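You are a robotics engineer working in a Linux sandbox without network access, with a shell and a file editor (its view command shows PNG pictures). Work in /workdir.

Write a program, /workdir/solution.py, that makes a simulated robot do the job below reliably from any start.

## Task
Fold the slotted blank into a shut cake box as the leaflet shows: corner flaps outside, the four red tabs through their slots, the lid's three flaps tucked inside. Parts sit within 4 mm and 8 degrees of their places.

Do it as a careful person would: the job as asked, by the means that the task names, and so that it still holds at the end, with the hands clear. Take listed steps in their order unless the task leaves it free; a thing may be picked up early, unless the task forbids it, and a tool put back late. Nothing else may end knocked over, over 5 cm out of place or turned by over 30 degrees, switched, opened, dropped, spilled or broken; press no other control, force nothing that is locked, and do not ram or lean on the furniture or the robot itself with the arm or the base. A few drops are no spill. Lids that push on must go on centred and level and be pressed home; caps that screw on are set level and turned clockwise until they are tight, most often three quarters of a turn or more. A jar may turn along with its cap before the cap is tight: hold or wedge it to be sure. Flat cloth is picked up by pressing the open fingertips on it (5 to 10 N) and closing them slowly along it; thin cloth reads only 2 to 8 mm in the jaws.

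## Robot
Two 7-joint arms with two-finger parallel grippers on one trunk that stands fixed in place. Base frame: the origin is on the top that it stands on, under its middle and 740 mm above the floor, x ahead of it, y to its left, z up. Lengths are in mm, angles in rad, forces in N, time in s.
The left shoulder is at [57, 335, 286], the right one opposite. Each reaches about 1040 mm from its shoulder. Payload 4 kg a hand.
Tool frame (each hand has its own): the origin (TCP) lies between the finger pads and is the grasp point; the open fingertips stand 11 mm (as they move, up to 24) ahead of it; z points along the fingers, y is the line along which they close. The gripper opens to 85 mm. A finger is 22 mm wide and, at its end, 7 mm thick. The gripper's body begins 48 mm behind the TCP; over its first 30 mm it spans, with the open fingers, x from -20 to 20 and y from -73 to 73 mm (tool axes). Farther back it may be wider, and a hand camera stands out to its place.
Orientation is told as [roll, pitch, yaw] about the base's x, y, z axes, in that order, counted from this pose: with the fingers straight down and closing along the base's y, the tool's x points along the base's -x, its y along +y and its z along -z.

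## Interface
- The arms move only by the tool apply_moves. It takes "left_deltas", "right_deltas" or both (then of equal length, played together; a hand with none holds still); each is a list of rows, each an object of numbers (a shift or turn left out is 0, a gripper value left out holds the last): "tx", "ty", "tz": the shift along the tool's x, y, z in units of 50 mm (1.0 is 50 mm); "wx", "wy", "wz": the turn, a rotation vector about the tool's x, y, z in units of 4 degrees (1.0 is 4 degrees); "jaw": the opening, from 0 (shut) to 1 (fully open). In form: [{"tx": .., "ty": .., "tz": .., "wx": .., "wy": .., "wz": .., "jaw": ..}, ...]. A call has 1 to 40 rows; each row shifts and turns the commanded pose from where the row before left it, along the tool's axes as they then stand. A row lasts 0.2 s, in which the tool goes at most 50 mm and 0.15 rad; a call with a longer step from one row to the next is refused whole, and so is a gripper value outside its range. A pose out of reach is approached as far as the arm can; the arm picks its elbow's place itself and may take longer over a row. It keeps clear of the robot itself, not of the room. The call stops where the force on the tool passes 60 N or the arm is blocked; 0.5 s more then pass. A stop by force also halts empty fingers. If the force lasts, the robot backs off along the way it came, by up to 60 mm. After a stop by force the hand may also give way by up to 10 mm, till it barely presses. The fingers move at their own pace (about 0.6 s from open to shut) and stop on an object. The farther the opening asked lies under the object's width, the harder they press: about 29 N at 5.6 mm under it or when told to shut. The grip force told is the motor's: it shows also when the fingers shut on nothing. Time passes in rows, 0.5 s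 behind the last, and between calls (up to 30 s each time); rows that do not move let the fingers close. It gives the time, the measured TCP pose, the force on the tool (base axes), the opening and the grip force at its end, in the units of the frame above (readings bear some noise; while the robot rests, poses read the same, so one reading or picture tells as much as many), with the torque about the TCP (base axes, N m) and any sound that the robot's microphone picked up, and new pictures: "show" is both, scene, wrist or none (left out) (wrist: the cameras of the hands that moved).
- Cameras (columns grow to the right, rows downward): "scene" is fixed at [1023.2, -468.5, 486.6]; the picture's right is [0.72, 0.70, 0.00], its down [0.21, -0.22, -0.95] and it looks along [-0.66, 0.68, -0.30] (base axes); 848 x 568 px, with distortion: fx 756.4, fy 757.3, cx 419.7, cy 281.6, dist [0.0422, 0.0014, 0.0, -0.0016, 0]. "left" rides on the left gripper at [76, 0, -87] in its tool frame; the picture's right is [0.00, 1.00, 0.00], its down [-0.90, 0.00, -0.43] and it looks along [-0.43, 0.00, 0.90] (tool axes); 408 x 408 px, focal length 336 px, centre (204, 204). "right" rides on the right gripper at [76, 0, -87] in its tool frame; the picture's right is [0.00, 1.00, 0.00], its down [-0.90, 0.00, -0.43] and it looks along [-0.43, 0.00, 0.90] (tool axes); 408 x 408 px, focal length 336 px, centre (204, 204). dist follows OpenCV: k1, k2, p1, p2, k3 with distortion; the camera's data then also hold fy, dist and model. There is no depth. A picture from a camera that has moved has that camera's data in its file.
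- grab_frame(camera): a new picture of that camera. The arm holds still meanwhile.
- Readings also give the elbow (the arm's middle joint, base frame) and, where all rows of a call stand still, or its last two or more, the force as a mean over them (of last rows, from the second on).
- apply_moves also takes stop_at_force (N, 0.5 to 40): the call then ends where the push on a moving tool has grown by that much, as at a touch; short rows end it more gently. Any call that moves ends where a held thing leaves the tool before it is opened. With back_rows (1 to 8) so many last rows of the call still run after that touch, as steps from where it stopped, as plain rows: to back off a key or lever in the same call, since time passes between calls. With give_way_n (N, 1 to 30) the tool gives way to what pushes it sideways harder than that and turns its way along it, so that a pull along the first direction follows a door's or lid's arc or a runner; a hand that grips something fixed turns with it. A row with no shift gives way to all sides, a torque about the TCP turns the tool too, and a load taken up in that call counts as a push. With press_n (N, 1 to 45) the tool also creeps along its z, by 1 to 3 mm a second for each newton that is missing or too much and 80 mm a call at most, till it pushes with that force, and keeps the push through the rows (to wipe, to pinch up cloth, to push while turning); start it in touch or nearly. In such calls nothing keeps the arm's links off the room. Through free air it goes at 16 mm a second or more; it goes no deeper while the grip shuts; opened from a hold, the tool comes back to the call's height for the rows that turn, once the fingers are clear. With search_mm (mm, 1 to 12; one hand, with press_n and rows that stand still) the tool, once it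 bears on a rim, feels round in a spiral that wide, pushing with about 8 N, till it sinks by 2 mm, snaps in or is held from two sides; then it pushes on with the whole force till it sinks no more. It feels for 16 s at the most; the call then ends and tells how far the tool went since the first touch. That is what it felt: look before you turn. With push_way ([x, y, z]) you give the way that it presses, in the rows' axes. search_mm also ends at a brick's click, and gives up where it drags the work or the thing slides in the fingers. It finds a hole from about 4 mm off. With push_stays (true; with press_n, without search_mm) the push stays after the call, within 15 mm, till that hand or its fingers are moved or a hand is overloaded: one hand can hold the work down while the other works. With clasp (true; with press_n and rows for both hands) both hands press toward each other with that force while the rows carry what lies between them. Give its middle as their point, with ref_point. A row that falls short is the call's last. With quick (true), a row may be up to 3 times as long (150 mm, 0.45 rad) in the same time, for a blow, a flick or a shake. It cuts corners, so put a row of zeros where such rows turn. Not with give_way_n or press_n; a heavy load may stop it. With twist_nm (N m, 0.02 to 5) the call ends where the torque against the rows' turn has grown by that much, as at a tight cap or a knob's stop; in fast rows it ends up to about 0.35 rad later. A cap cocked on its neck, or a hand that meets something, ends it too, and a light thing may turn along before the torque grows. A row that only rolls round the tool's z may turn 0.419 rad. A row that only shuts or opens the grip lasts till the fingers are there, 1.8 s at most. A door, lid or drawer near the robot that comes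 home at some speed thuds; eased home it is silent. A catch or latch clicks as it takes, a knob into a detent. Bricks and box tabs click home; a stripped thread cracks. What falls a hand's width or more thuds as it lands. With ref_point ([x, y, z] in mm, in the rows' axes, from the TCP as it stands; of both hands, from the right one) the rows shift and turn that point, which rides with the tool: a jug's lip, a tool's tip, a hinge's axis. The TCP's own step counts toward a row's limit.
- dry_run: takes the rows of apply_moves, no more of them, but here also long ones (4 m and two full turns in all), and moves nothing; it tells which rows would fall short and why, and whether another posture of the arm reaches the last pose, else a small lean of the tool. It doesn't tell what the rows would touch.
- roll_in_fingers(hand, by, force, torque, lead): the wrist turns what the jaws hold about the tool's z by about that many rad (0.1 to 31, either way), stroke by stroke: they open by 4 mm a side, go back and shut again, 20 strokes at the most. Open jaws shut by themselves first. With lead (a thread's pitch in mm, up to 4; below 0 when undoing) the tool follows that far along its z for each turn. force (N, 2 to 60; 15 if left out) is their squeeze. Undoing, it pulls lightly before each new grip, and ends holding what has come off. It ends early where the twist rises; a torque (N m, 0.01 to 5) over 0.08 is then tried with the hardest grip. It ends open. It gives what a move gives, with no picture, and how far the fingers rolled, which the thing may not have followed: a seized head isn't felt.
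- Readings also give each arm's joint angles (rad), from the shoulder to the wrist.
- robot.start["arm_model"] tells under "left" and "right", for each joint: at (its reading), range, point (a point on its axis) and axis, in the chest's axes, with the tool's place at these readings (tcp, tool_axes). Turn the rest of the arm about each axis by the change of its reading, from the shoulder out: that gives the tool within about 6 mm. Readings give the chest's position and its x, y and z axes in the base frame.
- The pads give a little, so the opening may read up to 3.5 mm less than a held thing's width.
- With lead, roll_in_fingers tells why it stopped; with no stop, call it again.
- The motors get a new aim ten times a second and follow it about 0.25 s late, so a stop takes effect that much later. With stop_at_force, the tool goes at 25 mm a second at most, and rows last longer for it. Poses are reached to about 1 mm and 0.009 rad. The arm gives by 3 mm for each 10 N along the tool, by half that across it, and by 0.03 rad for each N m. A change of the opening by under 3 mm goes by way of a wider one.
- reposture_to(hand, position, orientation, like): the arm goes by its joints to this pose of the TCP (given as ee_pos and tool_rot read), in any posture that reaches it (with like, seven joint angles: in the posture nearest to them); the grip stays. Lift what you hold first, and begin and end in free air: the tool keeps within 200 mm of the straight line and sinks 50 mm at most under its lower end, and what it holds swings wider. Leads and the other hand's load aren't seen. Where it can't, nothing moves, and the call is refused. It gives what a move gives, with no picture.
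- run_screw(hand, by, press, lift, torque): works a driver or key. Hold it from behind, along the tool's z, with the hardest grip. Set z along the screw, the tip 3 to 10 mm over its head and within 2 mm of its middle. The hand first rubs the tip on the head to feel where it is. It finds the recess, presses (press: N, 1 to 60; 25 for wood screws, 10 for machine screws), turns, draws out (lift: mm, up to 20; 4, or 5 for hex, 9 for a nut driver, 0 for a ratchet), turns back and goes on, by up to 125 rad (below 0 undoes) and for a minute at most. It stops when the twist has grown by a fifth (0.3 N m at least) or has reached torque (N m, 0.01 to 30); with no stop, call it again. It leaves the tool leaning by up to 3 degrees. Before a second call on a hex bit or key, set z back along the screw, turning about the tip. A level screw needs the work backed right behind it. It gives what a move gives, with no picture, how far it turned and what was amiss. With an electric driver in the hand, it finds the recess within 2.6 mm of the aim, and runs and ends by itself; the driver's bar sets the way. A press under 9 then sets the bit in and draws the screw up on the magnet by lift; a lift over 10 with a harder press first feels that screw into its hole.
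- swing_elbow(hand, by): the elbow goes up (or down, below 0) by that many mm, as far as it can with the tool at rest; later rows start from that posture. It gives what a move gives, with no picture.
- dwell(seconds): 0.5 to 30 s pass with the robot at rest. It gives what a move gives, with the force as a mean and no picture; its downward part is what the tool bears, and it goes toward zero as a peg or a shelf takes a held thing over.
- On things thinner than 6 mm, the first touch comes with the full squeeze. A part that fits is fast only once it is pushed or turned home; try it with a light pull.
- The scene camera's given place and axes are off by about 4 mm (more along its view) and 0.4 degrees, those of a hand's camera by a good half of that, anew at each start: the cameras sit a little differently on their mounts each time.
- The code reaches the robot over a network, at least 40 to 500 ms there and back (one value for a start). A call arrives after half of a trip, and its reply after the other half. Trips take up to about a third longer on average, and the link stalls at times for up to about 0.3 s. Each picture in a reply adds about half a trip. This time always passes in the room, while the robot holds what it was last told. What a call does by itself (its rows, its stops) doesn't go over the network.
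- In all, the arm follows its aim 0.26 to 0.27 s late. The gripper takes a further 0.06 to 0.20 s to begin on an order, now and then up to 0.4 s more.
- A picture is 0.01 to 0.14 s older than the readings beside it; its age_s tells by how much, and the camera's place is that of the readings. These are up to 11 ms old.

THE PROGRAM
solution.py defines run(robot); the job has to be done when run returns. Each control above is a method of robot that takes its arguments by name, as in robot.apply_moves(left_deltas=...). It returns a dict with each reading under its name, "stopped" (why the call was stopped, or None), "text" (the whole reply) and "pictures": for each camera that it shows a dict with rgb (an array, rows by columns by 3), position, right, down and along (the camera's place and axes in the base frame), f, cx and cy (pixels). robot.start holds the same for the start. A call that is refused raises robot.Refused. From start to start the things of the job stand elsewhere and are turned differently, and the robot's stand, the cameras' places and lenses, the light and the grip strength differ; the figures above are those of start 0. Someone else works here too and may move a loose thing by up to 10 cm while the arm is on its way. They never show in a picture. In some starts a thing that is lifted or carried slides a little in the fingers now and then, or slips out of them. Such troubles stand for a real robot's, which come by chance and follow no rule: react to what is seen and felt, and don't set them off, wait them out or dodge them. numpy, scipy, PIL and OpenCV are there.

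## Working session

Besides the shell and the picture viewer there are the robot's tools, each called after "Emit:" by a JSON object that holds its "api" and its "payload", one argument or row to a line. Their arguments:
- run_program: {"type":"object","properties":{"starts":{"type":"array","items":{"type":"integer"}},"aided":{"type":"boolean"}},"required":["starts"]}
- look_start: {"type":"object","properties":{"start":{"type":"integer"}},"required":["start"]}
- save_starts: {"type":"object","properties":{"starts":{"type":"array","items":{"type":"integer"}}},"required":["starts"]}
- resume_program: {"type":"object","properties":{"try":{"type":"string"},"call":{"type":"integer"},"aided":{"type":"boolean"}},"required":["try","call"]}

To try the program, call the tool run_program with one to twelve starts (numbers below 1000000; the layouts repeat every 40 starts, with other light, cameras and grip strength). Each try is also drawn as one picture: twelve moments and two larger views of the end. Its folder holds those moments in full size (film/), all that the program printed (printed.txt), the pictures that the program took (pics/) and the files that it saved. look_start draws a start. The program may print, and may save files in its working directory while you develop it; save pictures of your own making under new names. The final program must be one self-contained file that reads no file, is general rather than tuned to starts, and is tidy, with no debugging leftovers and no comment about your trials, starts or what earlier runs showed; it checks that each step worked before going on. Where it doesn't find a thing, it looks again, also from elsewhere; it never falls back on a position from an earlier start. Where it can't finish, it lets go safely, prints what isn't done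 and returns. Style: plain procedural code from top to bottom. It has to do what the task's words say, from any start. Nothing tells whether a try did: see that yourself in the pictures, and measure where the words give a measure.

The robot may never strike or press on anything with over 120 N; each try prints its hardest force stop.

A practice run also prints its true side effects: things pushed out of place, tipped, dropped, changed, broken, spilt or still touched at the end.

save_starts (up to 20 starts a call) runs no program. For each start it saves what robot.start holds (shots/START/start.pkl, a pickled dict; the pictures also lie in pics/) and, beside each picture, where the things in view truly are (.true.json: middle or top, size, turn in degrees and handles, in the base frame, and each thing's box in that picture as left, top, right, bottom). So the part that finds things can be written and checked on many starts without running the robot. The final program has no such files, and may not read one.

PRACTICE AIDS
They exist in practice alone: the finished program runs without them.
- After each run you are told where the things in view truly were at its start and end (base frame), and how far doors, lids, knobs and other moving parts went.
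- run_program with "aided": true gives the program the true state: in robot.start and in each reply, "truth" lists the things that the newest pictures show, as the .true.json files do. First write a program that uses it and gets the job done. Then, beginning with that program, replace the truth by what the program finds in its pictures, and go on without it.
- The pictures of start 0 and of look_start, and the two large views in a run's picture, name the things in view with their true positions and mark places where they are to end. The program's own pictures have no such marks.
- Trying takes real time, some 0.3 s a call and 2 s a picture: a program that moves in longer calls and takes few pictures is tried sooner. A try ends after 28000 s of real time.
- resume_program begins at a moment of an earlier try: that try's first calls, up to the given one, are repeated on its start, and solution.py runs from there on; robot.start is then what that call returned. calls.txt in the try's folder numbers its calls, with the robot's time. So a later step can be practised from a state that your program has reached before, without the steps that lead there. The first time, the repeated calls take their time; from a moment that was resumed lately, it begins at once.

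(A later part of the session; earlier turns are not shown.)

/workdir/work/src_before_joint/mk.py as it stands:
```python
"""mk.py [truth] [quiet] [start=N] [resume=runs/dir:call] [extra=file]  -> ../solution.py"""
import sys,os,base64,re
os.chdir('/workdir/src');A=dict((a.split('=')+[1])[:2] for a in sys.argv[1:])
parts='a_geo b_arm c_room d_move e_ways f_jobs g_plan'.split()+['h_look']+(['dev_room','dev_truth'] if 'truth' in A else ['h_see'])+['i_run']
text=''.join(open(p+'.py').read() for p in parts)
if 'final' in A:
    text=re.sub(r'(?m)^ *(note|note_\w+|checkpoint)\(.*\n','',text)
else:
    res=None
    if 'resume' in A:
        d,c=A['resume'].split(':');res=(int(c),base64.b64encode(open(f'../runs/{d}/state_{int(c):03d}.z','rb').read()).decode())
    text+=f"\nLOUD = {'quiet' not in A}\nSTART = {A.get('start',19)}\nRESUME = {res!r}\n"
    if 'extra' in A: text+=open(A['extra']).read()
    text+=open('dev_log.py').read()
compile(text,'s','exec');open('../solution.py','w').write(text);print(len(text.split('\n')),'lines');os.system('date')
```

```bash
cd /workdir && cat src/h_room.py src/h_look.py src/dev_log.py; cat sm lg mk.py src/mk.py 2>/dev/null | head -80
```

```text
# ---------------------------------------------------------------- seeing the room
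#
# The table stands in a corner, with a wall along its back and one at its right end.
# A shelf with a bracket at each end hangs on the wall at its back.

TABLE_HALF = np.array([625, 400])
SHELF_HEIGHT, SHELF_DEPTH = 738, 340
THINGS_HEIGHT = 280


def in_walls(local, margin=0):
    """Whether points in the table's frame lie in the walls, the shelf or its brackets."""
    x, ahead, under = local[..., 0] + margin, TABLE_HALF[1] - local[..., 1] - margin, SHELF_HEIGHT - local[..., 2] - margin
    return ((ahead < 0) | (x > TABLE_HALF[0]) | (ahead < SHELF_DEPTH) & (under < 0)
            | (np.abs(local[..., 0]) > TABLE_HALF[0] - 50) & (ahead + under < 220))


def find_table(views):
    """The pose of the table's top: x along it, y toward its back."""
    plane = 8.0 * (np.moveaxis(np.mgrid[:321, :321][::-1], 0, -1) - 160)
    top, beside, colours = np.zeros(plane.shape[:2], 'f4'), np.zeros(plane.shape[:2], 'f4'), np.zeros((*plane.shape[:2], 4))
    for view in views:
        pixels, depths = project(view, np.pad(plane, ((0, 0), (0, 0), (0, 1))))
        pixels[depths < 50] = -9
        table, floor, seen, looks = (sample(view[name], pixels) for name in ('table', 'floor', 'open', 'looks'))
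        top = np.maximum(top, ndimage.grey_opening(table, 4))
        beside = np.maximum(beside, np.maximum(floor, 0.05 * seen * looks[..., NOTHING]))
        colours += looks
    votes = np.dstack([top - beside * (1 - top), top - (20 * beside).clip(0, 1) * (1 - top)])
    feet, best = np.array([[0, 0], SHOULDER['left'][:2], SHOULDER['right'][:2]]), (-np.inf, None)
    for yaw in range(180):
        turned = cv2.warpAffine(votes, cv2.getRotationMatrix2D((160, 160), yaw, 1), (321, 321))
        inner, exact, outer = (cv2.boxFilter(turned, -1, ((TABLE_HALF // 4 | 1) + rim).tolist(), normalize=False,
                                             borderType=cv2.BORDER_CONSTANT) for rim in (-6, 0, 6))
        scores = exact[..., 0] + (2 * exact - inner - outer)[..., 1]
        for foot in feet @ turn(Z, yaw)[:2, :2]:
            scores[(np.abs(plane - foot) > TABLE_HALF - 20).any(-1)] = -np.inf
        if scores.max() > best[0]:
            best = scores.max(), on_table([0, 0, yaw]) @ pose([*plane.reshape(-1, 2)[np.argmax(scores)], 0])
    local = (plane - best[1][:2, 3]) @ best[1][:2, :2]
    on_top = (np.abs(local) < TABLE_HALF).all(-1)
    # The green things stand farther back than the blank.
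    ahead, behind = (np.average(local[..., 1], weights=on_top * colours[..., look] + 1e-9) for look in (TAN, GREEN))
    return best[1] @ on_table([0, 0, 180 * (ahead > behind)])


def large_parts(region, size):
    labels = ndimage.label(region)[0]
    return region & (np.bincount(labels.ravel()) > size)[labels]


def clear_pixels(view, with_blank):
    """The pixels that look all the way to the table, the floor or the blank, with the narrow shadows between them."""
    clear = view['table'] + view['floor'] > 0.5
    if with_blank:
        pixels = np.moveaxis(np.indices(clear.shape, 'f4')[::-1], 0, -1)
        clear |= (cast(view, pixels, frames_at(BOX['place'], BOX['shape']))[0] > 0) & (view['looks'][..., NOTHING] < 0.5)
    bright = view['rgb'][..., 1] > np.percentile(view['rgb'][..., 1][clear], 60) if clear.any() else True
    clear = large_parts(ndimage.binary_opening(clear, iterations=2), 2500)
    narrow = ndimage.binary_closing(clear, iterations=4) | ndimage.binary_closing(clear, iterations=12) & ~bright
    return ndimage.binary_erosion(clear | narrow & (view['fingers'] == 0), iterations=3).astype('f4')


def map_room(views, with_blank, hands):
    """Finds the table, and counts as filled what stands on it and no view sees through, unless the robot is there.
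    What several views have in sight may also overhang."""
    ROOM['screens'] = thinned(GRID[np.abs(gap_to_stand(GRID)) < 6], 2 * CELL)
    views = [develop(view) for view in views]
    local = moved(np.linalg.inv(find_table(views)).astype('f4'), GRID)
    table = (np.abs(local[:, :, 0, :2]) < TABLE_HALF - 10).all(-1)
    things = table[..., None] & (GRID[..., 2] < THINGS_HEIGHT)
    cells = GRID[things]
    filled, seen = np.ones(len(cells), bool), np.zeros(len(cells))
    for view in views:
        pixels, depths = project(view, cells)
        filled &= (sample(clear_pixels(view, any(view is other for other in with_blank)), pixels) < 0.9) | (depths < 30)
        seen += (sample(view['open'], pixels) > 0.9) & (depths > 30)
    filled &= (gap_to_stand(cells) > 110) | (seen > 1) & (gap_to_stand(cells) > 25)
    for centre in hands:
        filled &= (np.linalg.norm(cells[:, :2] - centre[:2], axis=1) > 75) | (cells[:, 2] < centre[2] - 30)
    if with_blank:
        filled &= cKDTree(moved(on_table(BOX['place']), card_dots(BOX['shape']))).query(cells, distance_upper_bound=30)[0] > 14
    watched = np.zeros_like(things)
    watched[things] = seen > 1
    things[things] = filled
    for level in range(1, GRID_SIZE[2]):
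        under = things[..., level - 1]
        things[..., level] &= under | watched[..., level] & ndimage.binary_dilation(under)
    things = large_parts(things, 60)
    note_room(local, things, views)
    set_room(in_walls(local), things, table)
    set_parking()


# ---------------------------------------------------------------- looking for the blank, and at it

VIEW_AXES = [turn(Z, toward) @ turn(Y, lean) @ turn(Z, roll) @ TOOL_DOWN
             for lean in (0, 22) for toward in range(0, 360, 60) for roll in range(0, 360, 45) if lean or not toward]
SURVEY_SPOTS = ((230, 150), (60, 190), (420, 130))
FACE_SPOTS = np.argwhere(FACES[:, 2, 8::44, 8::44])


def place_match(view, place, shifts):
    """How much of the card's visible surface fits a view, with the blank shifted from a place by each of some shifts."""
    frames, eye = frames_at(place, BOX['shape'])[FACE_SPOTS[:, 0]], camera_pose(view)[:3, 3]
    spots = np.pad(CANVAS_LOW + (8 + 44 * FACE_SPOTS[:, :0:-1]) / CANVAS_SCALE, ((0, 0), (0, 1)))
    points = moved(frames, spots[:, None])[:, 0]
    pixels, depths = project(view, points)
    looks, nearest = cast(view, pixels, frames_at(place, BOX['shape']))
    shown = (nearest > depths - 4) & (looks > 0) & (depths > 60)
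    weights = np.abs((unit(points - eye) * frames[:, :3, 2]).sum(1))[shown]
    scores = likeness(view, project(view, points[shown] + shifts[:, None])[0], 0.15)
    return (2 * picked(scores, looks[None, shown]) - scores[..., :PRINTED].sum(-1)) @ weights


def likely_places(views, near, reach, step, yaws, count):
    """The places on a grid that fit the views best, each turned well away from the others."""
    shifts = np.array(list(itertools.product(*[np.arange(-reach, reach + 1, step)] * 2, [0])), 'f4')
    scores = np.array([sum(place_match(view, [*near[:2], yaw], shifts) for view in views) for yaw in yaws])
    places = []
    for _ in range(count):
        yaw, shift = np.unravel_index(np.argmax(scores), scores.shape)
        places.append(np.array([*near[:2] + shifts[shift, :2], yaws[yaw]]))
        scores[np.abs(wrap(yaws - yaws[yaw])) < 30] = -np.inf
    return places


def tannest_spot(views):
    spots = GRID[:, :, 0]
    tan = sum(sample(view['looks'], project(view, spots)[0])[..., TAN] for view in views).clip(0, 1) * (ROOM['table'][..., 0] > 0)
    return spots[np.unravel_index(np.argmax(ndimage.gaussian_filter(tan, 8)), tan.shape)]


def find_blank(views, guesses):
    """Searches the views for the blank, in the shapes and near the places guessed. Returns whether it was found."""
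    errors, covariance, found = np.concatenate([LENS[camera]['error'] for camera in CAMERAS]), DOUBT['covariance'].copy(), []
    covariance[:3], covariance[:, :3] = 0, 0
    covariance[:3, :3] = np.diag(FIRST_DOUBT[:3] ** 2)
    for near, shape in guesses:
        BOX['shape'] = dict(shape)
        for place in likely_places(views, near, 156, 13, np.arange(0.0, 360, 8), 3):
            BOX['shape'], DOUBT['covariance'] = dict(shape), covariance
            BOX['place'] = likely_places(views, place, 20, 4, place[2] + np.arange(-8, 9, 2), 1)[0]
            believe(np.r_[belief()[:FIRST_CAMERA], errors])
            start, score = (BOX['place'], dict(shape)), 0
            for view in views:
                DOUBT['covariance'], fitting = fit_edges(view, belief(), (14, 7, 3), DOUBT['unseen'])
                score += fitting.sum() - 0.4 * (~fitting).sum()
            note('      candidate', BOX['place'].round(), shape['tipped'], round(score))
            found.append((score, *start))
            believe(np.r_[belief()[:FIRST_CAMERA], errors])
    score, BOX['place'], BOX['shape'] = max(found, key=lambda candidate: candidate[0])
    DOUBT['covariance'] = covariance
    return score > 40 and sum(observe(view, True) for view in views) > len(views) / 2


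def scene_view(robot):
    return develop(take_view(robot.grab_frame(camera='scene')['pictures']['scene'], 'scene'))


def hand_view(robot, hand):
    return develop(take_view(settle(robot, hand), hand))


def view_poses(hand, spot, distance):
    """The tool poses that an arm can take to look down its fingers at a spot, and the room that it has there."""
    tools = np.array([drawn_back(pose(spot, axes), distance) for axes in VIEW_AXES])
    rooms = tool_rooms(hand, tools, hand)
    if BOX['place'] is not None:
        dots = moved(on_table(BOX['place']), card_dots(BOX['shape'])[::3])
        rooms = np.minimum(rooms, (gap_to_dots(tools, FULLY_OPEN, dots) - 20) / 20)
    return tools[rooms > 0.2], rooms[rooms > 0.2].clip(0, 0.7)


def unlike(tools, used):
    return np.array([min([apart(tool, other)[1] for other in used], default=0) for tool in tools])


def view_from(robot, hand, spot, distance, used):
    """A view of a spot, turned as unlike the used poses as the arm allows; None if it is out of reach."""
    tools, rooms = view_poses(hand, spot, distance)
    for tool in tools[np.argsort(-2 * rooms - unlike(tools, used).clip(0, 2))[:3]]:
        if try_travel(robot, hand, tool, FULLY_OPEN):
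            used.append(tool)
            return hand_view(robot, hand)
    return None


def look_round(robot, spots, distance):
    """Views of some spots by whichever hands can get there, and the scene camera's with both hands parked."""
    views = []
    for hand in HANDS:
        used = [ARM[hand]['parking']]
        views += [hand_view(robot, hand)] + [view_from(robot, hand, spot, distance, used) for spot in spots[hand]]
        park(robot, hand)
    return [scene_view(robot)] + [view for view in views if view]


def survey(robot, views, guesses):
    """Looks round the table, finds the blank and maps the room."""
    hands = [ARM[hand]['measured'][:3, 3] for hand in HANDS]
    for shift in (0, 60, -50):
        park_both(robot)
        fresh = look_round(robot, {hand: [np.array([x + shift, -SIDES[hand] * (y + shift), 0]) for x, y in SURVEY_SPOTS]
                                   for hand in HANDS}, 335)
        views, fresh = views + fresh, [develop(view) for view in fresh]
        best = sorted(fresh, key=lambda view: -(view['camera'] == 'scene') - view['looks'][..., TAN].mean())[:4]
        found = find_blank(best, guesses + [(tannest_spot(fresh), BOX['shape'])])
        map_room(views, fresh * found, hands)
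        if found:
            return park_both(robot)
    raise RuntimeError('the blank was not found')


def calibrate(robot, hand):
    """Looks at the blank from several sides, which tells how the hand's camera sits on its mount."""
    used = LENS[hand].setdefault('sides', [])
    for distance in (260, 140, 260, 140)[len(used):]:
        view = view_from(robot, hand, moved(on_table(BOX['place']), [[0, 30, 0]])[0], distance, used)
        if view and not observe(view, False):
            raise RuntimeError('the blank is not where it was')
    park(robot, hand)


def aim(robot, hand):
    """Finds the blank anew from just above it."""
    place = BOX['place']
    doubt(2)
    if not observe(hand_view(robot, hand), False) or np.abs(BOX['place'] - place).max() > 10:
        raise RuntimeError('the blank is not where it was')


def inspect(robot, hand):
    doubt(1.5)
    observe(hand_view(robot, hand), True)


def look_closer(robot, crease, used):
    """Takes the view that promises to tell most about a crease. Returns whether it suits the belief."""
    index, best = 3 + CREASES.index(crease), (np.inf, None, None)
    spot = moved(frames_at(BOX['place'], BOX['shape'])[index - 2], [MIDDLES[index - 2]])[0]
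    if crease == 'back wall' and lid_lies_flat(BOX['shape']):
        spot, index = np.array([*BOX['place'][:2], 60]), 3 + CREASES.index('front wall')
    for hand in HANDS:
        tools, rooms = view_poses(hand, spot, 130)
        for tool, room, novel in list(zip(tools, rooms, unlike(tools, used)))[::len(tools) // 20 + 1]:
            view = {'camera': hand, 'pose': tool @ CAMERA_MOUNT, 'f': 336, 'centre': 204, 'open': np.ones((330, 408), 'f4')}
            jacobian, weights = visible_edges(view)[3:]
            variance = np.linalg.inv(np.diag(1 / FIRST_DOUBT ** 2 / 9) + jacobian.T * weights @ jacobian)[index, index]
            best = min(best, (np.log(variance) - min(novel, 1.2) - room, hand, tool), key=lambda choice: choice[0])
    _, hand, tool = best
    used += [tool] * bool(hand)
    if not hand or not try_travel(robot, hand, tool, FULLY_OPEN):
        return True
    doubt(0.5)
    suits = observe(hand_view(robot, hand), True)
    park(robot, hand)
    return suits


def take_stock(robot, guesses):
    """With the hands parked, finds the blank again and looks at every crease that is still in doubt."""
    doubt(1)
    guesses, view = [(BOX['place'], BOX['shape'])] + guesses, scene_view(robot)
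    if not observe(view, True):
        if not find_blank([view] + [hand_view(robot, hand) for hand in HANDS], guesses):
            BOX['place'], BOX['shape'] = guesses[0]
            survey(robot, [], guesses)
    used, misfits = [], 0
    while DOUBT['unseen'] and len(used) < 6:
        crease = min(DOUBT['unseen'], key=CREASES.index)
        for _ in range(2):
            if crease in DOUBT['unseen']:
                misfits += not look_closer(robot, crease, used)
        DOUBT['unseen'].pop(crease, None)
        if misfits > 1:
            return survey(robot, [], guesses)
    DOUBT['unseen'].clear()


# ---------------------------------------------------------------- DEV logging and resuming
import base64, pickle, zlib, time, traceback
from scipy.optimize import least_squares
np.set_printoptions(suppress=True, precision=2, linewidth=200)
DEV = {'calls': 0, 'time': 0, 'saved': -1, 'log': open('log.txt', 'w'), 'true': None, 'now': {}, 'maps': 0, 'legs': 0, 't0': time.time()}
KEEP = {}
PIVOT = {'left wall': 0, 'right wall': 0, 'front wall': 0, 'back wall': 0, 'lid': 0, 'tuck flap': 0}
PIVOT.update({n: 33.9 for n in PANELS if 'corner' in n})


def note(*words, loud=None):
    line = '%3d %4.0f ' % (DEV['calls'], DEV['time']) + ' '.join(map(str, words))
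    DEV['log'].write(line + '\n'); DEV['log'].flush()
    if loud:
        print(line)


def brief(name):
    return ''.join(w[0] for w in name.split())


def angles(shape):
    return ' '.join('%s%.0f' % (brief(n), a) for n, a in shape.items())


def note_heard(reply):
    for hand in HANDS:
        if np.linalg.norm(reply[hand + '_wrist_force']) > 33: note('      FORCE', hand, reply[hand + '_wrist_force'])
    for line in reply['text'].split('\n'):
        if 'heard' in line: note('   ', line)


def note_way(ways, *name):
    ways[-1]['name'] = name


def note_fit(view, fitting, agree, clash):
    DEV['fit'] = '%d/%d clash %.2f' % (fitting.sum(), len(fitting), clash / max(agree, 1))


def note_room(local, things, views):
    DEV['maps'] += 1
    h = (things * (GRID[..., 2] + 10)).max(2)
    im = np.dstack([(np.abs(local[:, :, 0, :2]) < TABLE_HALF).all(-1) * 90, h * .9, h * .9]).astype('u1')
    im[in_walls(local[:, :, 10])], im[gap_to_stand(GRID[:, :, 5]) < 0] = 60, (255, 0, 255)
    if BOX['place'] is not None:
        for x, y, _ in np.rint((moved(on_table(BOX['place']), card_dots(BOX['shape'])) - GRID_LOW) / CELL).astype(int): im[x, y] = (0, 140, 255)
    cv2.imwrite('map%d.png' % DEV['maps'], cv2.resize(im[::-1, ::-1], None, fx=3, fy=3, interpolation=0))
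    note('room', len(views), 'views, origin in table frame', local[35, 75, 0].round(), 'yaw %.0f' % np.degrees(np.arctan2(*(local[36, 75, 0] - local[35, 75, 0])[1::-1])))


def note_leg(hand, joints, reply):
    note_heard(reply)
    off = np.abs(ARM[hand]['joints'] - joints).max()
    if off > 0.1 or reply['stopped']: note('      leg', hand, 'off %.2f' % off, (ARM[hand]['joints'] - joints).round(2), reply['stopped'])


def note_route(hand, route, postures):
    if len(postures) > 3: note('      route', hand, len(route), len(postures))


def from_truth(truth):
    seen = {t['name'][16:] or 'box': t for t in truth if 'sturdy' in t['name']}
    DEV['now'].update({n: t['now'] for n, t in seen.items() if 'now' in t})
    shape = {**BOX['shape'], **DEV['now']}
    names = [n for n in seen if n in PIVOT]
    def miss(p):
        frames = panel_frames({**shape, 'tipped': p[3]})
        spots = [moved(on_table(p[:3]) @ frames[n], [[PIVOT[n], 0, 0]])[0] - seen[n]['pivot'] for n in names]
        if 'box' in seen:
            spots.append(moved(on_table(p[:3]) @ frames['base'], [[0, 0, 0]])[0] - seen['box']['centre'])
        return np.r_[np.ravel(spots), 0.001 * (p - first)]
    if DEV['true'] is None and 'box' in seen:
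        DEV['true'] = np.array([*seen['box']['centre'][:2], seen['box']['yaw'], BOX['shape']['tipped']]) if not RESUME else np.r_[BOX['place'], BOX['shape']['tipped']]
    if DEV['true'] is not None and len(names) > 2:
        first = DEV['true']
        DEV['true'] = least_squares(miss, first).x


class Counted:
    def __init__(self, robot):
        self.robot, self.start, self.Refused = robot, robot.start, robot.Refused
        DEV['reply'] = robot.start

    def __getattr__(self, name):
        def call(*a, **k):
            DEV['calls'] += 1
            reply = getattr(self.robot, name)(*a, **k)
            DEV['time'] = reply.get('time', DEV['time'])
            DEV['reply'] = reply
            return reply
        return call


def checkpoint(robot):
    if DEV['saved'] != DEV['calls']:
        DEV['saved'], KEEP['bare'] = DEV['calls'], ROOM['bare']
        state = {name: globals()[name] for name in ('ARM', 'BOX', 'KEEP', 'LENS', 'DOUBT')}
        open('state_%03d.z' % DEV['calls'], 'wb').write(zlib.compress(pickle.dumps(state)))
        note('STATE', BOX['place'].round(), angles(BOX['shape']), 'real %.0f' % (time.time() - DEV['t0']))
        if DEV['now']: note(' TRUE', DEV['true'].round(), angles({n: DEV['now'][n] for n in FLAT if n in DEV['now']}))


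plain = {name: globals()[name] for name in ('run', 'wake_up', 'set_room', 'take_view', 'observe')}


def take_view(picture, camera):
    if 'truth' in DEV['reply']: from_truth(DEV['reply']['truth'])
    shot = dict(camera=camera, picture={**picture, 'rgb': cv2.imencode('.png', picture['rgb'])[1].tobytes()}, place=BOX['place'], shape=dict(BOX['shape']),
                true=DEV['true'], now=dict(DEV['now']), call=DEV['calls'], kind=traceback.extract_stack()[-3].name,
                arms={h: {k: v for k, v in ARM[h].items() if k != 'way'} for h in HANDS},
                errors={c: LENS[c]['error'] for c in CAMERAS}, doubt=DOUBT)
    pickle.dump(shot, open('shot_%03d_%s.pkl' % (DEV['calls'], camera), 'wb'))
    return plain['take_view'](picture, camera)


def observe(view, scan):
    before, ok = BOX['place'], plain['observe'](view, scan)
    words = [traceback.extract_stack()[-2].name, view['camera'], 'ok' if ok else 'MISFIT', DEV['fit'], 'shift', (BOX['place'] - before).round(1)]
    if DEV['true'] is not None:
        error = BOX['place'] - DEV['true'][:3]
        error[2] = wrap(error[2])
        words += ['err', error.round(1), angles({n: BOX['shape'][n] - a for n, a in DEV['now'].items() if abs(BOX['shape'][n] - a) > 3 + 3 * ('tab' in n)})]
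    note('    see', *words, *(['unseen', *map(brief, DOUBT['unseen'])] * bool(DOUBT['unseen'])))
    return ok


def set_room(walls, things, table):
    KEEP['room'] = (np.packbits(walls), np.packbits(things), table)
    plain['set_room'](walls, things, table)


def restore(state):
    for name, value in pickle.loads(zlib.decompress(state)).items():
        globals()[name].update(value)
    ROOM['bare'] = KEEP['bare']
    set_room(*[np.unpackbits(bits)[:GRID_SIZE.prod()].reshape(GRID_SIZE).astype(bool) for bits in KEEP['room'][:2]], KEEP['room'][2])
    set_parking()


def wake_up(robot):
    if not RESUME:
        return plain['wake_up'](robot)
    DEV['calls'] = DEV['saved'] = RESUME[0]
    restore(base64.b64decode(RESUME[1]))


def run(robot):
    try:
        plain['run'](Counted(robot))
    except Exception:
        note(traceback.format_exc()[-1500:], loud=True)
    if BOX['place'] is not None: note('end', angles(BOX['shape']), loud=True)
"""mk.py [final] [quiet] [resume=dir:call] [extra=file]  -> ../solution.py"""
import sys,os,base64,re
os.chdir('/workdir/src');A=dict((a.split('=')+[1])[:2] for a in sys.argv[1:])
parts='a_geo b_arm c_room d_move e_ways f_jobs g_plan h_eye h_card h_room h_look i_run'.split()
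text='\n\n\n'.join(open(p+'.py').read().strip('\n') for p in parts)+'\n'
if 'final' in A:
    text=re.sub(r'(?m)^ *(note|note_\w+|checkpoint)\(.*\n','',text)
else:
    res=None
    if 'resume' in A:
        d,c=A['resume'].split(':');res=(int(c),base64.b64encode(open(f'../runs/{d}/state_{int(c):03d}.z','rb').read()).decode())
    text+=f"\nLOUD = {'quiet' not in A}\nRESUME = {res!r}\n"
    text+=open('dev_log.py').read()
    if 'extra' in A: text+=open(A['extra']).read()
compile(text,'s','exec');open('../solution.py','w').write(text);print(len(text.split('\n')),'lines');os.system('date')
```

```bash
cd /workdir && cat src/e_ways.py src/f_jobs.py
```

```text
# ---------------------------------------------------------------- ways to touch the card
#
# A way is one manner of doing a stroke, in the blank's frame: its path from a pose in the air,
# and its score. A job lists the ways for the hand that works and for the hand that holds.

FLOOR_PUSH, ROOF_PUSH, RIM_PUSH, DRAG_PUSH, HOME_PUSH = 22, 16, 12, 12, 8


def make_way(path, leave, keys, shapes, touched, cost, press=None):
    """Scores a path by how clear its key steps stay of the card, which then has these shapes."""
    tools = np.array([path[index][0] for index in keys])
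    others = [name for name in PANELS if name not in touched]
    gap = min(min(gap_to_dots(tool, path[index][1], shape_dots(shape, others)),
                  gap_to_dots(tool, path[index][1], shape_dots(shape, touched), False))
              for index, tool, shape in zip(keys, tools, shapes))
    opening = max(step[1] for step in path)
    over_table = (hand_balls(tools, opening)[:, 4:, 2] - HAND_BALLS[4:, 3]).min()
    return {'path': path, 'leave': leave, 'keys': np.array([path[0][0], *tools]), 'opening': opening,
            'room': min((gap - 2.5) / 4, (over_table - 2) / 6), 'cost': cost, 'press': press}


KNOWN_DOTS = {}


def shape_dots(shape, names):
    key = (tuple(shape.values()), tuple(names))
    if key not in KNOWN_DOTS:
        if len(KNOWN_DOTS) > 400:
            KNOWN_DOTS.clear()
        KNOWN_DOTS[key] = card_dots(shape, names)
    return KNOWN_DOTS[key]


def entry(tool, opening):
    """The steps that bring the fingers to a pose along their own line, from the air."""
    return [(drawn_back(tool, 100), opening, FAST), (drawn_back(tool, 22), opening, FAST), (tool, opening, 7.0)]


def leaning(out, along, back, aside, flip):
    """Tool axes with a finger's narrow side toward a crease, the wrist leaning back from it and aside."""
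    back, aside = np.radians([back, aside])
    up = (Z * np.cos(back) + out * np.sin(back)) * np.cos(aside) + along * np.sin(aside)
    return axes_from(-up, flip * (out * np.cos(back) - Z * np.sin(back)))


def pushing(axes, lead, frame, at, length, depth, squeeze):
    """The shut hand against a panel's outer face, its tip this far past the panel's free edge."""
    along, out, inner, start = frame[:3].T
    up, corners = -axes[:, 2], finger_corners(axes)
    edge = start + at * along + length * out - inner
    if up @ inner > 0:
        tip = edge - depth * up - (11 - squeeze) * lead
    else:
        aside = up @ along
        tip = edge - depth * (aside * along + np.sqrt(1 - aside ** 2) * out) - 11 * lead
        tip -= inner * (((tip + corners - edge) @ inner).max() - squeeze)
    return tool_at(tip + up * max(0, 0.5 - (tip + corners)[:, 2].min()) / up[2], axes)


def fold_arc(shape, panel, axes, lead, at, length, goal, depths, squeeze):
    """Tool poses that carry a panel from where it is to a goal angle, with the angle at each."""
    first = shape[panel]
    angles = np.linspace(first, goal, int(abs(goal - first) / 6) + 2)
    return angles, [pushing(axes, lead, panel_frames({**shape, panel: angle})[panel], at, length,
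                            np.interp(angle, [45, 85], depths), np.interp(angle, [25, 50, goal - 15, goal], squeeze))
                    for angle in angles]


def lifting(angles, arc, lead, pace):
    """The steps that bring the fingers against a panel's edge, let them bite, and follow an arc."""
    path = entry(pose(-9 * unit(lead * [1, 1, 0])) @ arc[0], 0) + [(arc[0], 0, 2.0)] * 3
    return path + [(tool, 0, pace * np.interp(angle, [25, 50], [0.4, 1])) for angle, tool in zip(angles[1:], arc[1:])]


def fold_ways(shape, panel, spots, length, goal, rest, depths, backs, asides=(-32, -16, 0, 16, 32),
              squeeze=(2, 0, 0, 0), touched=(), linger=12, strokes=1, press=None):
    """Ways to fold a panel that lies on the table over to a goal angle and let it spring back to rest."""
    along, out = panel_frames({**shape, panel: 0})[panel][:3, :2].T
    ways = []
    for at, back, aside, flip in itertools.product(spots, backs, asides, (1, -1)):
        axes = leaning(out, along, back, aside, flip)
        lead = -flip * axes[:, 0]
        angles, arc = fold_arc(shape, panel, axes, lead, at, length, goal, depths, squeeze)
        path = lifting(angles, arc, lead, np.clip(length / 8, 2, 8)) + [(arc[-1], 0, SLOW)] * linger
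        home = [tool for angle, tool in zip(angles, arc) if angle > rest - 14][::-2][1:] or [arc[-1]]
        path += ([(tool, 0, STEADY) for tool in home + home[::-1]] + [(arc[-1], 0, SLOW)] * (1 + linger)) * (strokes - 1)
        away = pose(-5 * lead) @ home[-1]
        leave = [(tool, 0, STEADY) for tool in home] + [(away, 0, STEADY)] * 2 + [(drawn_back(away, 100), 0, FAST)]
        keys = np.linspace(0, len(arc) - 1, 5).astype(int)
        ways.append(make_way(path, leave, keys + 5, [{**shape, panel: angles[key]} for key in keys], [panel, *touched],
                             0.004 * (abs(back - backs[0]) + abs(aside) / 2), press))
        note_way(ways, at, back, aside, flip)
    return ways


def tab_ways(shape, corner):
    """Ways to wipe a tab over on to its corner flap with a level sweep of the fingertips."""
    tab, flap, end = f'{corner} tab', f'{corner} corner flap', corner.split()[0]
    root = moved(panel_frames(shape)[tab], [[19.8, 0, 0]])[0]
    out, ways = np.sign(root[0]) * X, []
    for back, aside, flip in itertools.product((0, -10), (-32, -16, 0, 16, 32), (1, -1)):
        axes = leaning(out, Y, back, aside, flip)
        corners = finger_corners(axes)
        lowest = corners[np.argmin(corners[:, 2] + 0.01 * corners @ out)]
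        shift = np.array([(corners @ out).min() * out[0], lowest[1] * min(1, abs(aside) / 30), lowest[2]])
        sweep = [(reach, root[2] + rise) for reach, rise in ((17, -0.5), (10, -0.5), (6, 1.5), (0, 3.5), (-6, 2.5))]
        tools = [tool_at(root * [1, 1, 0] + reach * out + height * Z - shift, axes) for reach, height in sweep + [(-12, 4), (-1, 24)]]
        path = entry(tools[0], 0) + [(tool, 0, 3.0) for tool in tools[1:-1]]
        leave = [(tools[-1], 0, 7.0), (drawn_back(tools[-1], 90), 0, FAST)]
        ways.append(make_way(path, leave, [2, 7], [shape] * 2, [tab, flap, f'{end} wall'], 0.004 * (abs(back) + abs(aside) / 2)))
        note_way(ways, back, aside, flip)
    return ways


def wrap_ways(shape, side):
    """Ways to stand the front wall up and roll its corner flap round with the jaws astride the corner."""
    sign, flap, opening = SIDES[side], f'front {side} corner flap', 30
    touched = ['front wall', flap, f'front {side} tab', f'{side} wall']
    upright, ways = {**shape, 'front wall': 90}, []
    for back, aside, flip in itertools.product((0, 10, 20), (0, 12, 24, 34), (1, -1)):
        axes = leaning(-Y, sign * X, back, aside, flip)
        angles, arc = fold_arc(shape, 'front wall', axes, -flip * axes[:, 0], 51 * sign, 66, 90, (7, 16), (2, 0, 0, 0))
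        path = lifting(angles, arc, Y, 8.0)
        raised = len(path) - 1
        for roll in (0, 0, 10, 20, 30, 38, 44, 49, 53, 53):
            rolled = turn(Z, roll * sign) @ axes
            corners = finger_corners(rolled, opening).reshape(2, 4, 3)
            on_wall, on_flap = corners if rolled[0, 1] * sign < 0 else corners[::-1]
            anchor = np.array([51 * sign, -61, 50]) - on_wall[np.argmax(on_wall @ [0.001 * sign, 1, 0.0005])]
            anchor[0] += sign * max(0, 68.5 - ((anchor + on_flap)[:, 0] * sign).min()) * (roll > 30)
            path.append((tool_at(anchor, rolled, opening), opening, 4.0))
        wrapped = len(path) - 1
        away = pose([14 * sign, -14, 0]) @ path[-1][0]
        leave = [(away, opening, STEADY), (drawn_back(away, 90), opening, FAST)]
        ways.append(make_way(path, leave, [5, (5 + raised) // 2, raised + 1, wrapped],
                             [shape, {**shape, 'front wall': angles[(len(angles) - 1) // 2]}, upright, {**upright, flap: 90}],
                             touched, 0.004 * (abs(back) + abs(aside - 18) / 2), -HOME_PUSH * sign * X))
        note_way(ways, back, aside, flip)
    return ways


def face_arc(axes, frames, spots):
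    """Tool poses that keep the tip's leading corner on these spots of a turning panel's outer face."""
    corners = finger_corners(axes)
    reach = corners @ frames[0][:3, 2]
    leading = corners[reach > reach.max() - 0.1].mean(0)
    return [tool_at(moved(frame, [[*spot, -1]])[0] - leading - frame[:3, 2] * ((corners - leading) @ frame[:3, 2]).max(), axes)
            for frame, spot in zip(frames, spots)]


def flap_ways(shape, corner):
    """Ways to push the corner flap of a standing wall home with a fingertip."""
    flap, (end, side), ways = f'{corner} corner flap', corner.split(), []
    shapes = [{**shape, flap: angle} for angle in np.linspace(min(shape[flap], 80), 98, 8)]
    frames, out = [panel_frames(step)[flap] for step in shapes], SIDES[side] * X
    for back, aside, flip in itertools.product((25, 15, 35), (-32, -16, 0, 16, 32), (1, -1)):
        arc = face_arc(leaning(out, Y, back, aside, flip), frames, [(30, 24)] * len(frames))
        path = entry(pose(-9 * frames[0][:3, 2]) @ arc[0], 0) + [(tool, 0, 3.0) for tool in arc]
        away = pose(12 * out) @ arc[-1]
        ways.append(make_way(path, [(away, 0, STEADY), (drawn_back(away, 100), 0, FAST)], [2, 3, 9],
                             [shape, shapes[0], {**shape, flap: 90}], [flap, f'{corner} tab', f'{end} wall', f'{side} wall'],
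                             0.004 * (abs(back - 25) + abs(aside) / 2), -HOME_PUSH * out))
        note_way(ways, back, aside, flip)
    return ways


def tipping_ways(shape):
    """Ways to tip the tray over on to its back wall with a fingertip, which then stays to hold it down."""
    shapes = [{**shape, 'tipped': angle, 'back wall': angle} for angle in np.linspace(shape['tipped'], 90, 19)]
    frames, keys, ways = [panel_frames(step)['front wall'] for step in shapes], [0, 6, 12, 18], []
    for at, back, aside, flip in itertools.product((-35, 35), (20, 10, 32), (-32, -16, 0, 16, 32), (1, -1)):
        arc = face_arc(leaning(-Y, X, back, aside, flip), frames, [(at, 50)] * len(frames))
        inward = frames[0][:3, 2]
        path = entry(pose(-8 * inward) @ arc[0], 0) + [(pose(inward) @ arc[0], 0, 2.5)] * 3
        path += [(tool, 0, 7.0) for tool in arc[1:]] + [(pose(-3 * Z) @ arc[-1], 0, 2.0)]
        leave = [(pose(12 * Z) @ arc[-1], 0, SLOW), (drawn_back(arc[-1], 100), 0, FAST)]
        ways.append(make_way(path, leave, np.add(keys, 5), [shapes[key] for key in keys], ['front wall'],
                             0.004 * (abs(back - 20) + abs(aside) / 2), -ROOF_PUSH * Z))
        note_way(ways, at, back, aside, flip)
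    return ways


def lid_ways(shape):
    """Ways to stroke the standing lid shut. The path ends where the other hand has to make room."""
    shapes = [{**shape, 'lid': angle} for angle in np.r_[np.linspace(min(shape['lid'], 60), 72, 9), 77, 81, 85, 88, 91, 93]]
    frames, keys, ways = [panel_frames(step)['lid'] for step in shapes], [0, 4, 11], []
    for at, back, aside, flip in itertools.product((0, -25, 25), (25, 15, 35), (-32, -16, 0, 16, 32), (1, -1)):
        arc = face_arc(leaning(Y, X, back, aside, flip), frames, [(at, 100)] * len(frames))
        path = entry(pose(12 * Y) @ arc[0], 0) + [(tool, 0, 7.0) for tool in arc[:9]] + [(tool, 0, 3.0) for tool in arc[9:12]]
        leave = [(tool, 0, 3.0) for tool in arc[12:] + arc[-1:] * 3]
        leave += [(pose(8 * Z) @ arc[-1], 0, SLOW), (drawn_back(arc[-1], 100), 0, FAST)]
        ways.append(make_way(path, leave, np.add(keys, 3), [shapes[key] for key in keys], ['lid', 'tuck flap'],
                             0.004 * (abs(back - 25) + abs(aside) / 2 + abs(at))))
        note_way(ways, at, back, aside, flip)
    return ways


def rim_ways(shape):
    """Ways to hold the tray down by its front wall's rim, leaning away from the lid."""
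    ways = []
    for at, back, aside, flip in itertools.product((-38, 38), (20, 13, 28), (-24, -12, 0, 12, 24), (1, -1)):
        axes = leaning(-Y, X, back, aside, flip)
        tool = tool_at(np.array([at, -54.5 - finger_corners(axes)[:, 1].max(), 63 + 7 * np.sin(np.radians(abs(aside)))]), axes)
        path = entry(pose(7 * Z) @ tool, 0) + [(tool, 0, 3.0)]
        ways.append(make_way(path, [(pose(14 * Z) @ tool, 0, 7.0), path[0]], [0, 1, 3], [shape, shape, {**shape, 'lid': 84}], ['front wall', 'lid', 'tuck flap'],
                             0.004 * (abs(back - 20) + abs(aside)), -RIM_PUSH * Z))
        note_way(ways, at, back, aside, flip)
    return ways


PRESS_AXES = [turn(Z, toward) @ turn(Y, lean) @ turn(Z, roll) @ TOOL_DOWN
              for lean in (0, 18, 36) for toward in range(0, 360, 45) for roll in range(0, 360, 90) if lean or toward < 90]
DRAG_AXES = [turn(Z, toward) @ turn(Y, lean) @ turn(Z, roll) @ TOOL_DOWN
             for lean in (0, 24) for toward in range(0, 360, 90) for roll in (0, 180) if lean or not roll]


def press_ways(shapes, panel, spots, cost=0.0, force=FLOOR_PUSH, choices=PRESS_AXES):
    """Ways to hold the blank down by pressing the shut fingertips on these spots of a level panel."""
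    others = np.vstack([shape_dots(shape, [name for name in PANELS if name != panel]) for shape in shapes])
    others = np.unique(others[others[:, 2] > spots[0][2] + 2].round(), axis=0)
    ways = []
    for axes in choices:
        corners = finger_corners(axes)
        lowest = corners[corners[:, 2] < corners[:, 2].min() + 0.1].mean(0)
        tools = np.array([tool_at(spot - lowest - 4 * Z, axes) for spot in spots])
        for tool, gap in zip(tools, gap_to_dots(tools, 0, np.vstack([others, -999 * Z]))):
            path = entry(pose(6 * Z) @ tool, 0) + [(tool, 0, 3.0)]
            ways.append({'path': path, 'leave': [(pose(14 * Z) @ tool, 0, 7.0), path[0]], 'keys': np.array([path[0][0], tool]),
                         'opening': 0, 'room': (gap - 4) / 6, 'cost': cost + 0.2 * np.arccos(-axes[2, 2]), 'press': -force * Z})
            note_way(ways, panel, (tool[:3, 3] + 24 * axes[:, 2]).round(), axes[:, 2].round(1))
    return ways


def pinch_ways(shape, panel, spots, leans, motion=None):
    """Ways to pinch a standing panel and to go on through some (place, shape) steps with it."""
    ways, opening, motion = [], 26, motion or [((0, 0, 0), shape)]
    height, angle, cost = (66.3, 90, 0) if panel.endswith('wall') else (60, 96, 0.4)
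    frames = [panel_frames({**step, panel: angle})[panel] for _, step in motion]
    touched = [panel] + [f'{end} {panel[:-5]} corner flap' for end in ('front', 'back') if panel.endswith('wall')]
    keys = sorted({0, len(motion) // 2, len(motion) - 1})
    for at, lean, flip in itertools.product(spots, leans, (1, -1)):
        axes = turn(Z, lean) @ axes_from(-Y, flip * X) * [1, np.linalg.det(frames[0]), 1]
        grip = tool_at(np.array([at, height - min(24, 40 * np.cos(np.radians(lean))), 0]), axes)
        steps = [(frames[key] @ grip, opening, SLOW) for key in [0] + keys]
        way = make_way(steps, [], range(1, len(steps)), [motion[key][1] for key in keys], touched,
                       cost + 0.17 * max(np.arccos(-tool[2, 2]) for tool, _, _ in steps))
        tools = [on_table(place) @ frame @ grip for (place, _), frame in zip(motion, frames)]
        way['path'] = entry(tools[0], opening) + [(tools[0], 0, SLOW)] * 2 + [(tool, 0, 9.0) for tool in tools[1:]]
        way['leave'] = [(tools[-1], opening, SLOW)] * 2 + entry(tools[-1], opening)[1::-1]
        way['keys'] = np.array([way['path'][0][0]] + [way['leave'][-1][0]] * (len(keys) > 1) + [tools[key] for key in keys])
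        ways.append(way)
        note_way(ways, panel, at, lean, flip)
    return ways


def straddle_ways(shape):
    """Ways to take the tipped tray from above, with the jaws across its front wall."""
    ways = []
    for at, lean, flip in itertools.product((-35, 35), (0, -18, 18, -34, 34), (1, -1)):
        tool = tool_at(np.array([at, 94, 102]), turn(Y, lean) @ axes_from(-Z, flip * X), 67)
        path = entry(tool, FULLY_OPEN)
        ways.append(make_way(path + [(tool, 64, SLOW)] * 2, [(tool, FULLY_OPEN, SLOW)] * 2 + path[1::-1], [3], [shape],
                             ['front wall', 'base'], 0.003 * abs(lean)))
        note_way(ways, 'straddle', at, lean, flip)
    return ways
# ---------------------------------------------------------------- the jobs

BASE_SPOTS = [(x, y, 2) for x in (-32, 0, 32) for y in (-38, 0, 38)]
BACK_SPOTS = [(x, 100, 2) for x in (-40, 0, 40)]
LID_SPOTS = [(x, y, 2) for x in (-38, 0, 38) for y in (190, 226)]
ROOF_SPOTS = [(x, 88, 124) for x in (-45, 0, 45)]
BASE_RESTS = [(x, y, 0) for x in (-50, 50) for y in (-45, 45)]
BACK_RESTS = [(x, y, 0) for x in (-60, 60) for y in (45, 120)]
LID_RESTS = BACK_RESTS + [(x, 240, 0) for x in (-60, 60)]


def blend(shape, other, share):
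    return {name: angle + share * (other[name] - angle) for name, angle in shape.items()}


def make_job(shape, changes, work, hold, rests, shift=(0, 0, 0)):
    """A job with its usable ways, the card's shape after it, and the gaps between its two hands."""
    after = {**shape, **changes}
    work, hold = ([way for way in ways if way['room'] > 0] for ways in (work, hold))
    dots = [moved(on_table(np.multiply(share, shift)), card_dots(blend(shape, after, share))) for share in (0, 0.3, 0.6, 1)]
    job = {'work': work, 'hold': hold, 'changes': changes, 'after': after, 'shift': shift, 'rests': np.array(rests, float),
           'dots': thinned(np.vstack(dots), 25)}
    if work and hold:
        holding = np.array([hand_balls(way['keys'][-1], way['path'][-1][1]) for way in hold], 'f4')
        job['pairs'] = np.array([(np.min([gap_between(holding, hand_balls(tool, way['opening']).astype('f4'))
                                          for tool in way['keys']], 0) - 4) / 20 for way in work])
    return job


def swept(shape, panel, goal):
    return [{**shape, panel: angle} for angle in np.linspace(shape[panel], goal, 5)]


def side_wall_job(shape, wall):
    work = fold_ways(shape, wall, (-38, 0, 38), 66.3, 166, 92, (9, 11), (0, 10, 20, -10), linger=12 + 25 * (shape[wall] > 70))
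    shapes = swept(shape, wall, 166)
    hold = press_ways(shapes, 'base', BASE_SPOTS) + press_ways(shapes, 'back wall', BACK_SPOTS, 0.15)
    return make_job(shape, {wall: 92}, work, hold, BASE_RESTS + [(0, 100, 0)])


def tab_job(shape, tab):
    end, side, _ = tab.split()
    rests = BASE_RESTS + [(85 * SIDES[side], -80 if end == 'front' else 80, 0)]
    return make_job(shape, {tab: 83}, tab_ways(shape, f'{end} {side}'), press_ways([shape], 'base', BASE_SPOTS), rests)


def loosen_flap_job(shape, flap):
    touched = [flap.replace('corner flap', 'tab'), 'back wall']
    work = fold_ways(shape, flap, (43,), 30, 100, 52, (6, 8), (0, -8, 6), touched=touched, linger=4)
    return make_job(shape, {flap: 52}, work, press_ways([shape], 'base', BASE_SPOTS), BASE_RESTS + BACK_RESTS)


def front_corner_job(shape, flap):
    side = flap.split()[1]
    if shape['front wall'] > 80 and shape[flap] > 40:
        return push_home_job(shape, flap)
    hold = press_ways(swept(shape, 'front wall', 90), 'base', BASE_SPOTS)
    return make_job(shape, {'front wall': 90, flap: 90}, wrap_ways(shape, side), hold, BASE_RESTS)


def push_home_job(shape, flap):
    work = flap_ways(shape, flap.removesuffix(' corner flap'))
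    if shape['tipped']:
        return make_job(shape, {flap: 90}, work, press_ways([shape], 'front wall', ROOF_SPOTS, 0, ROOF_PUSH), BACK_RESTS)
    return make_job(shape, {flap: 90}, work, press_ways([shape], 'base', BASE_SPOTS), BASE_RESTS)


def back_corner_job(shape, flap):
    """The tray is tipped on to its back wall, so that the table holds that wall square."""
    side, tipped = flap.split()[1], {**shape, 'tipped': 90, 'back wall': 90}
    if shape['back wall'] > 80 and not shape['tipped']:
        return push_home_job(shape, flap)
    work = fold_ways({**tipped, flap: min(shape[flap], 75)}, flap, (36,), 30, 90, 100, (10, 12), (32, 24, 42),
                     squeeze=(0, 0, 0, 4), touched=[f'back {side} tab', f'{side} wall', 'back wall'], linger=1,
                     press=-HOME_PUSH * SIDES[side] * X)
    if shape['tipped'] == 90:
        return make_job(shape, {flap: 90}, work, press_ways([shape], 'front wall', ROOF_SPOTS, 0, ROOF_PUSH), BACK_RESTS)
    rests = LID_RESTS + [(0, -10, 0)]
    first = make_job(shape, {}, tipping_ways(shape), press_ways([tipped], 'lid', LID_SPOTS), rests)
    return {**make_job(shape, {'tipped': 90, 'back wall': 90, flap: 90}, work, first['work'], rests), 'first': first}


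def lid_flap_job(shape, flap):
    if flap == 'tuck flap':
        work = fold_ways(shape, flap, (-35, 0, 35), 19, 164, 92, (5, 5), (0, -8))
    else:
        work = fold_ways(shape, flap, (62,), 60, 164, 92, (9, 14), (0, 10, 20, -10), strokes=2)
    shapes = swept(shape, flap, 166)
    hold = press_ways(shapes, 'lid', LID_SPOTS) + press_ways(shapes, 'front wall', ROOF_SPOTS, 0.2, ROOF_PUSH)
    return make_job(shape, {flap: 86 if flap == 'tuck flap' else 94}, work, hold, LID_RESTS)


def set_down_job(shape, swing):
    """The tray goes back on to its base, and may swing about the middle of its back crease meanwhile."""
    motion = [((*(61 * Y - turn(Z, share * swing) @ (61 * Y))[:2], share * swing), {**shape, 'tipped': 90 * (1 - share)})
              for share in np.linspace(0, 1, 13)]
    hold = [way for side in SIDES for way in pinch_ways(shape, f'{side} wall', (-15, 0, 15, 25), (15, 25, 35, 45), motion)]
    rests = np.vstack([moved(on_table(motion[-1][0]), BASE_RESTS), BACK_RESTS])
    return make_job(shape, {'tipped': 0}, [], hold, rests, motion[-1][0])


def lid_job(shape, _):
    """The holding fingertip also guides the tuck flap in past the rim, and then makes room."""
    return {**make_job(shape, {'lid': 90}, lid_ways(shape), rim_ways(shape), BASE_RESTS), 'holder leaves first': True}


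def next_step(shape, tired=()):
    """The first step of the leaflet that isn't done: what makes its jobs, and the parts that are left."""
    def under(names, angle):
        return [name for name in names if shape[name] < angle or name in tired]

    front, back = ([f'{end} {side} corner flap' for side in SIDES] for end in ('front', 'back'))
    walls_down, lid_down = shape['back wall'] < 80, shape['tipped'] or shape['back wall'] < 80
    steps = [(side_wall_job, under([f'{side} wall' for side in SIDES], 87) * (shape['front wall'] < 80)),
             (tab_job, under([flap.replace('corner flap', 'tab') for flap in front + back if shape[flap] < 25], 68)),
             (loosen_flap_job, under(back, 40) * walls_down),
             (front_corner_job, under(front, 78) * (shape['tipped'] in (0, 90))),
             (back_corner_job, under(back, 78) or back * (shape['tipped'] not in (0, 90))),
             (lid_flap_job, (under(['left dust flap', 'right dust flap'], 91) + under(['tuck flap'], 80)) * bool(lid_down)),
             (set_down_job, [0, -35, 35] * bool(shape['tipped'])),
             (lid_job, under(['lid'], 85))]
    return next(((make, parts) for make, parts in steps if parts), (None, []))
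```

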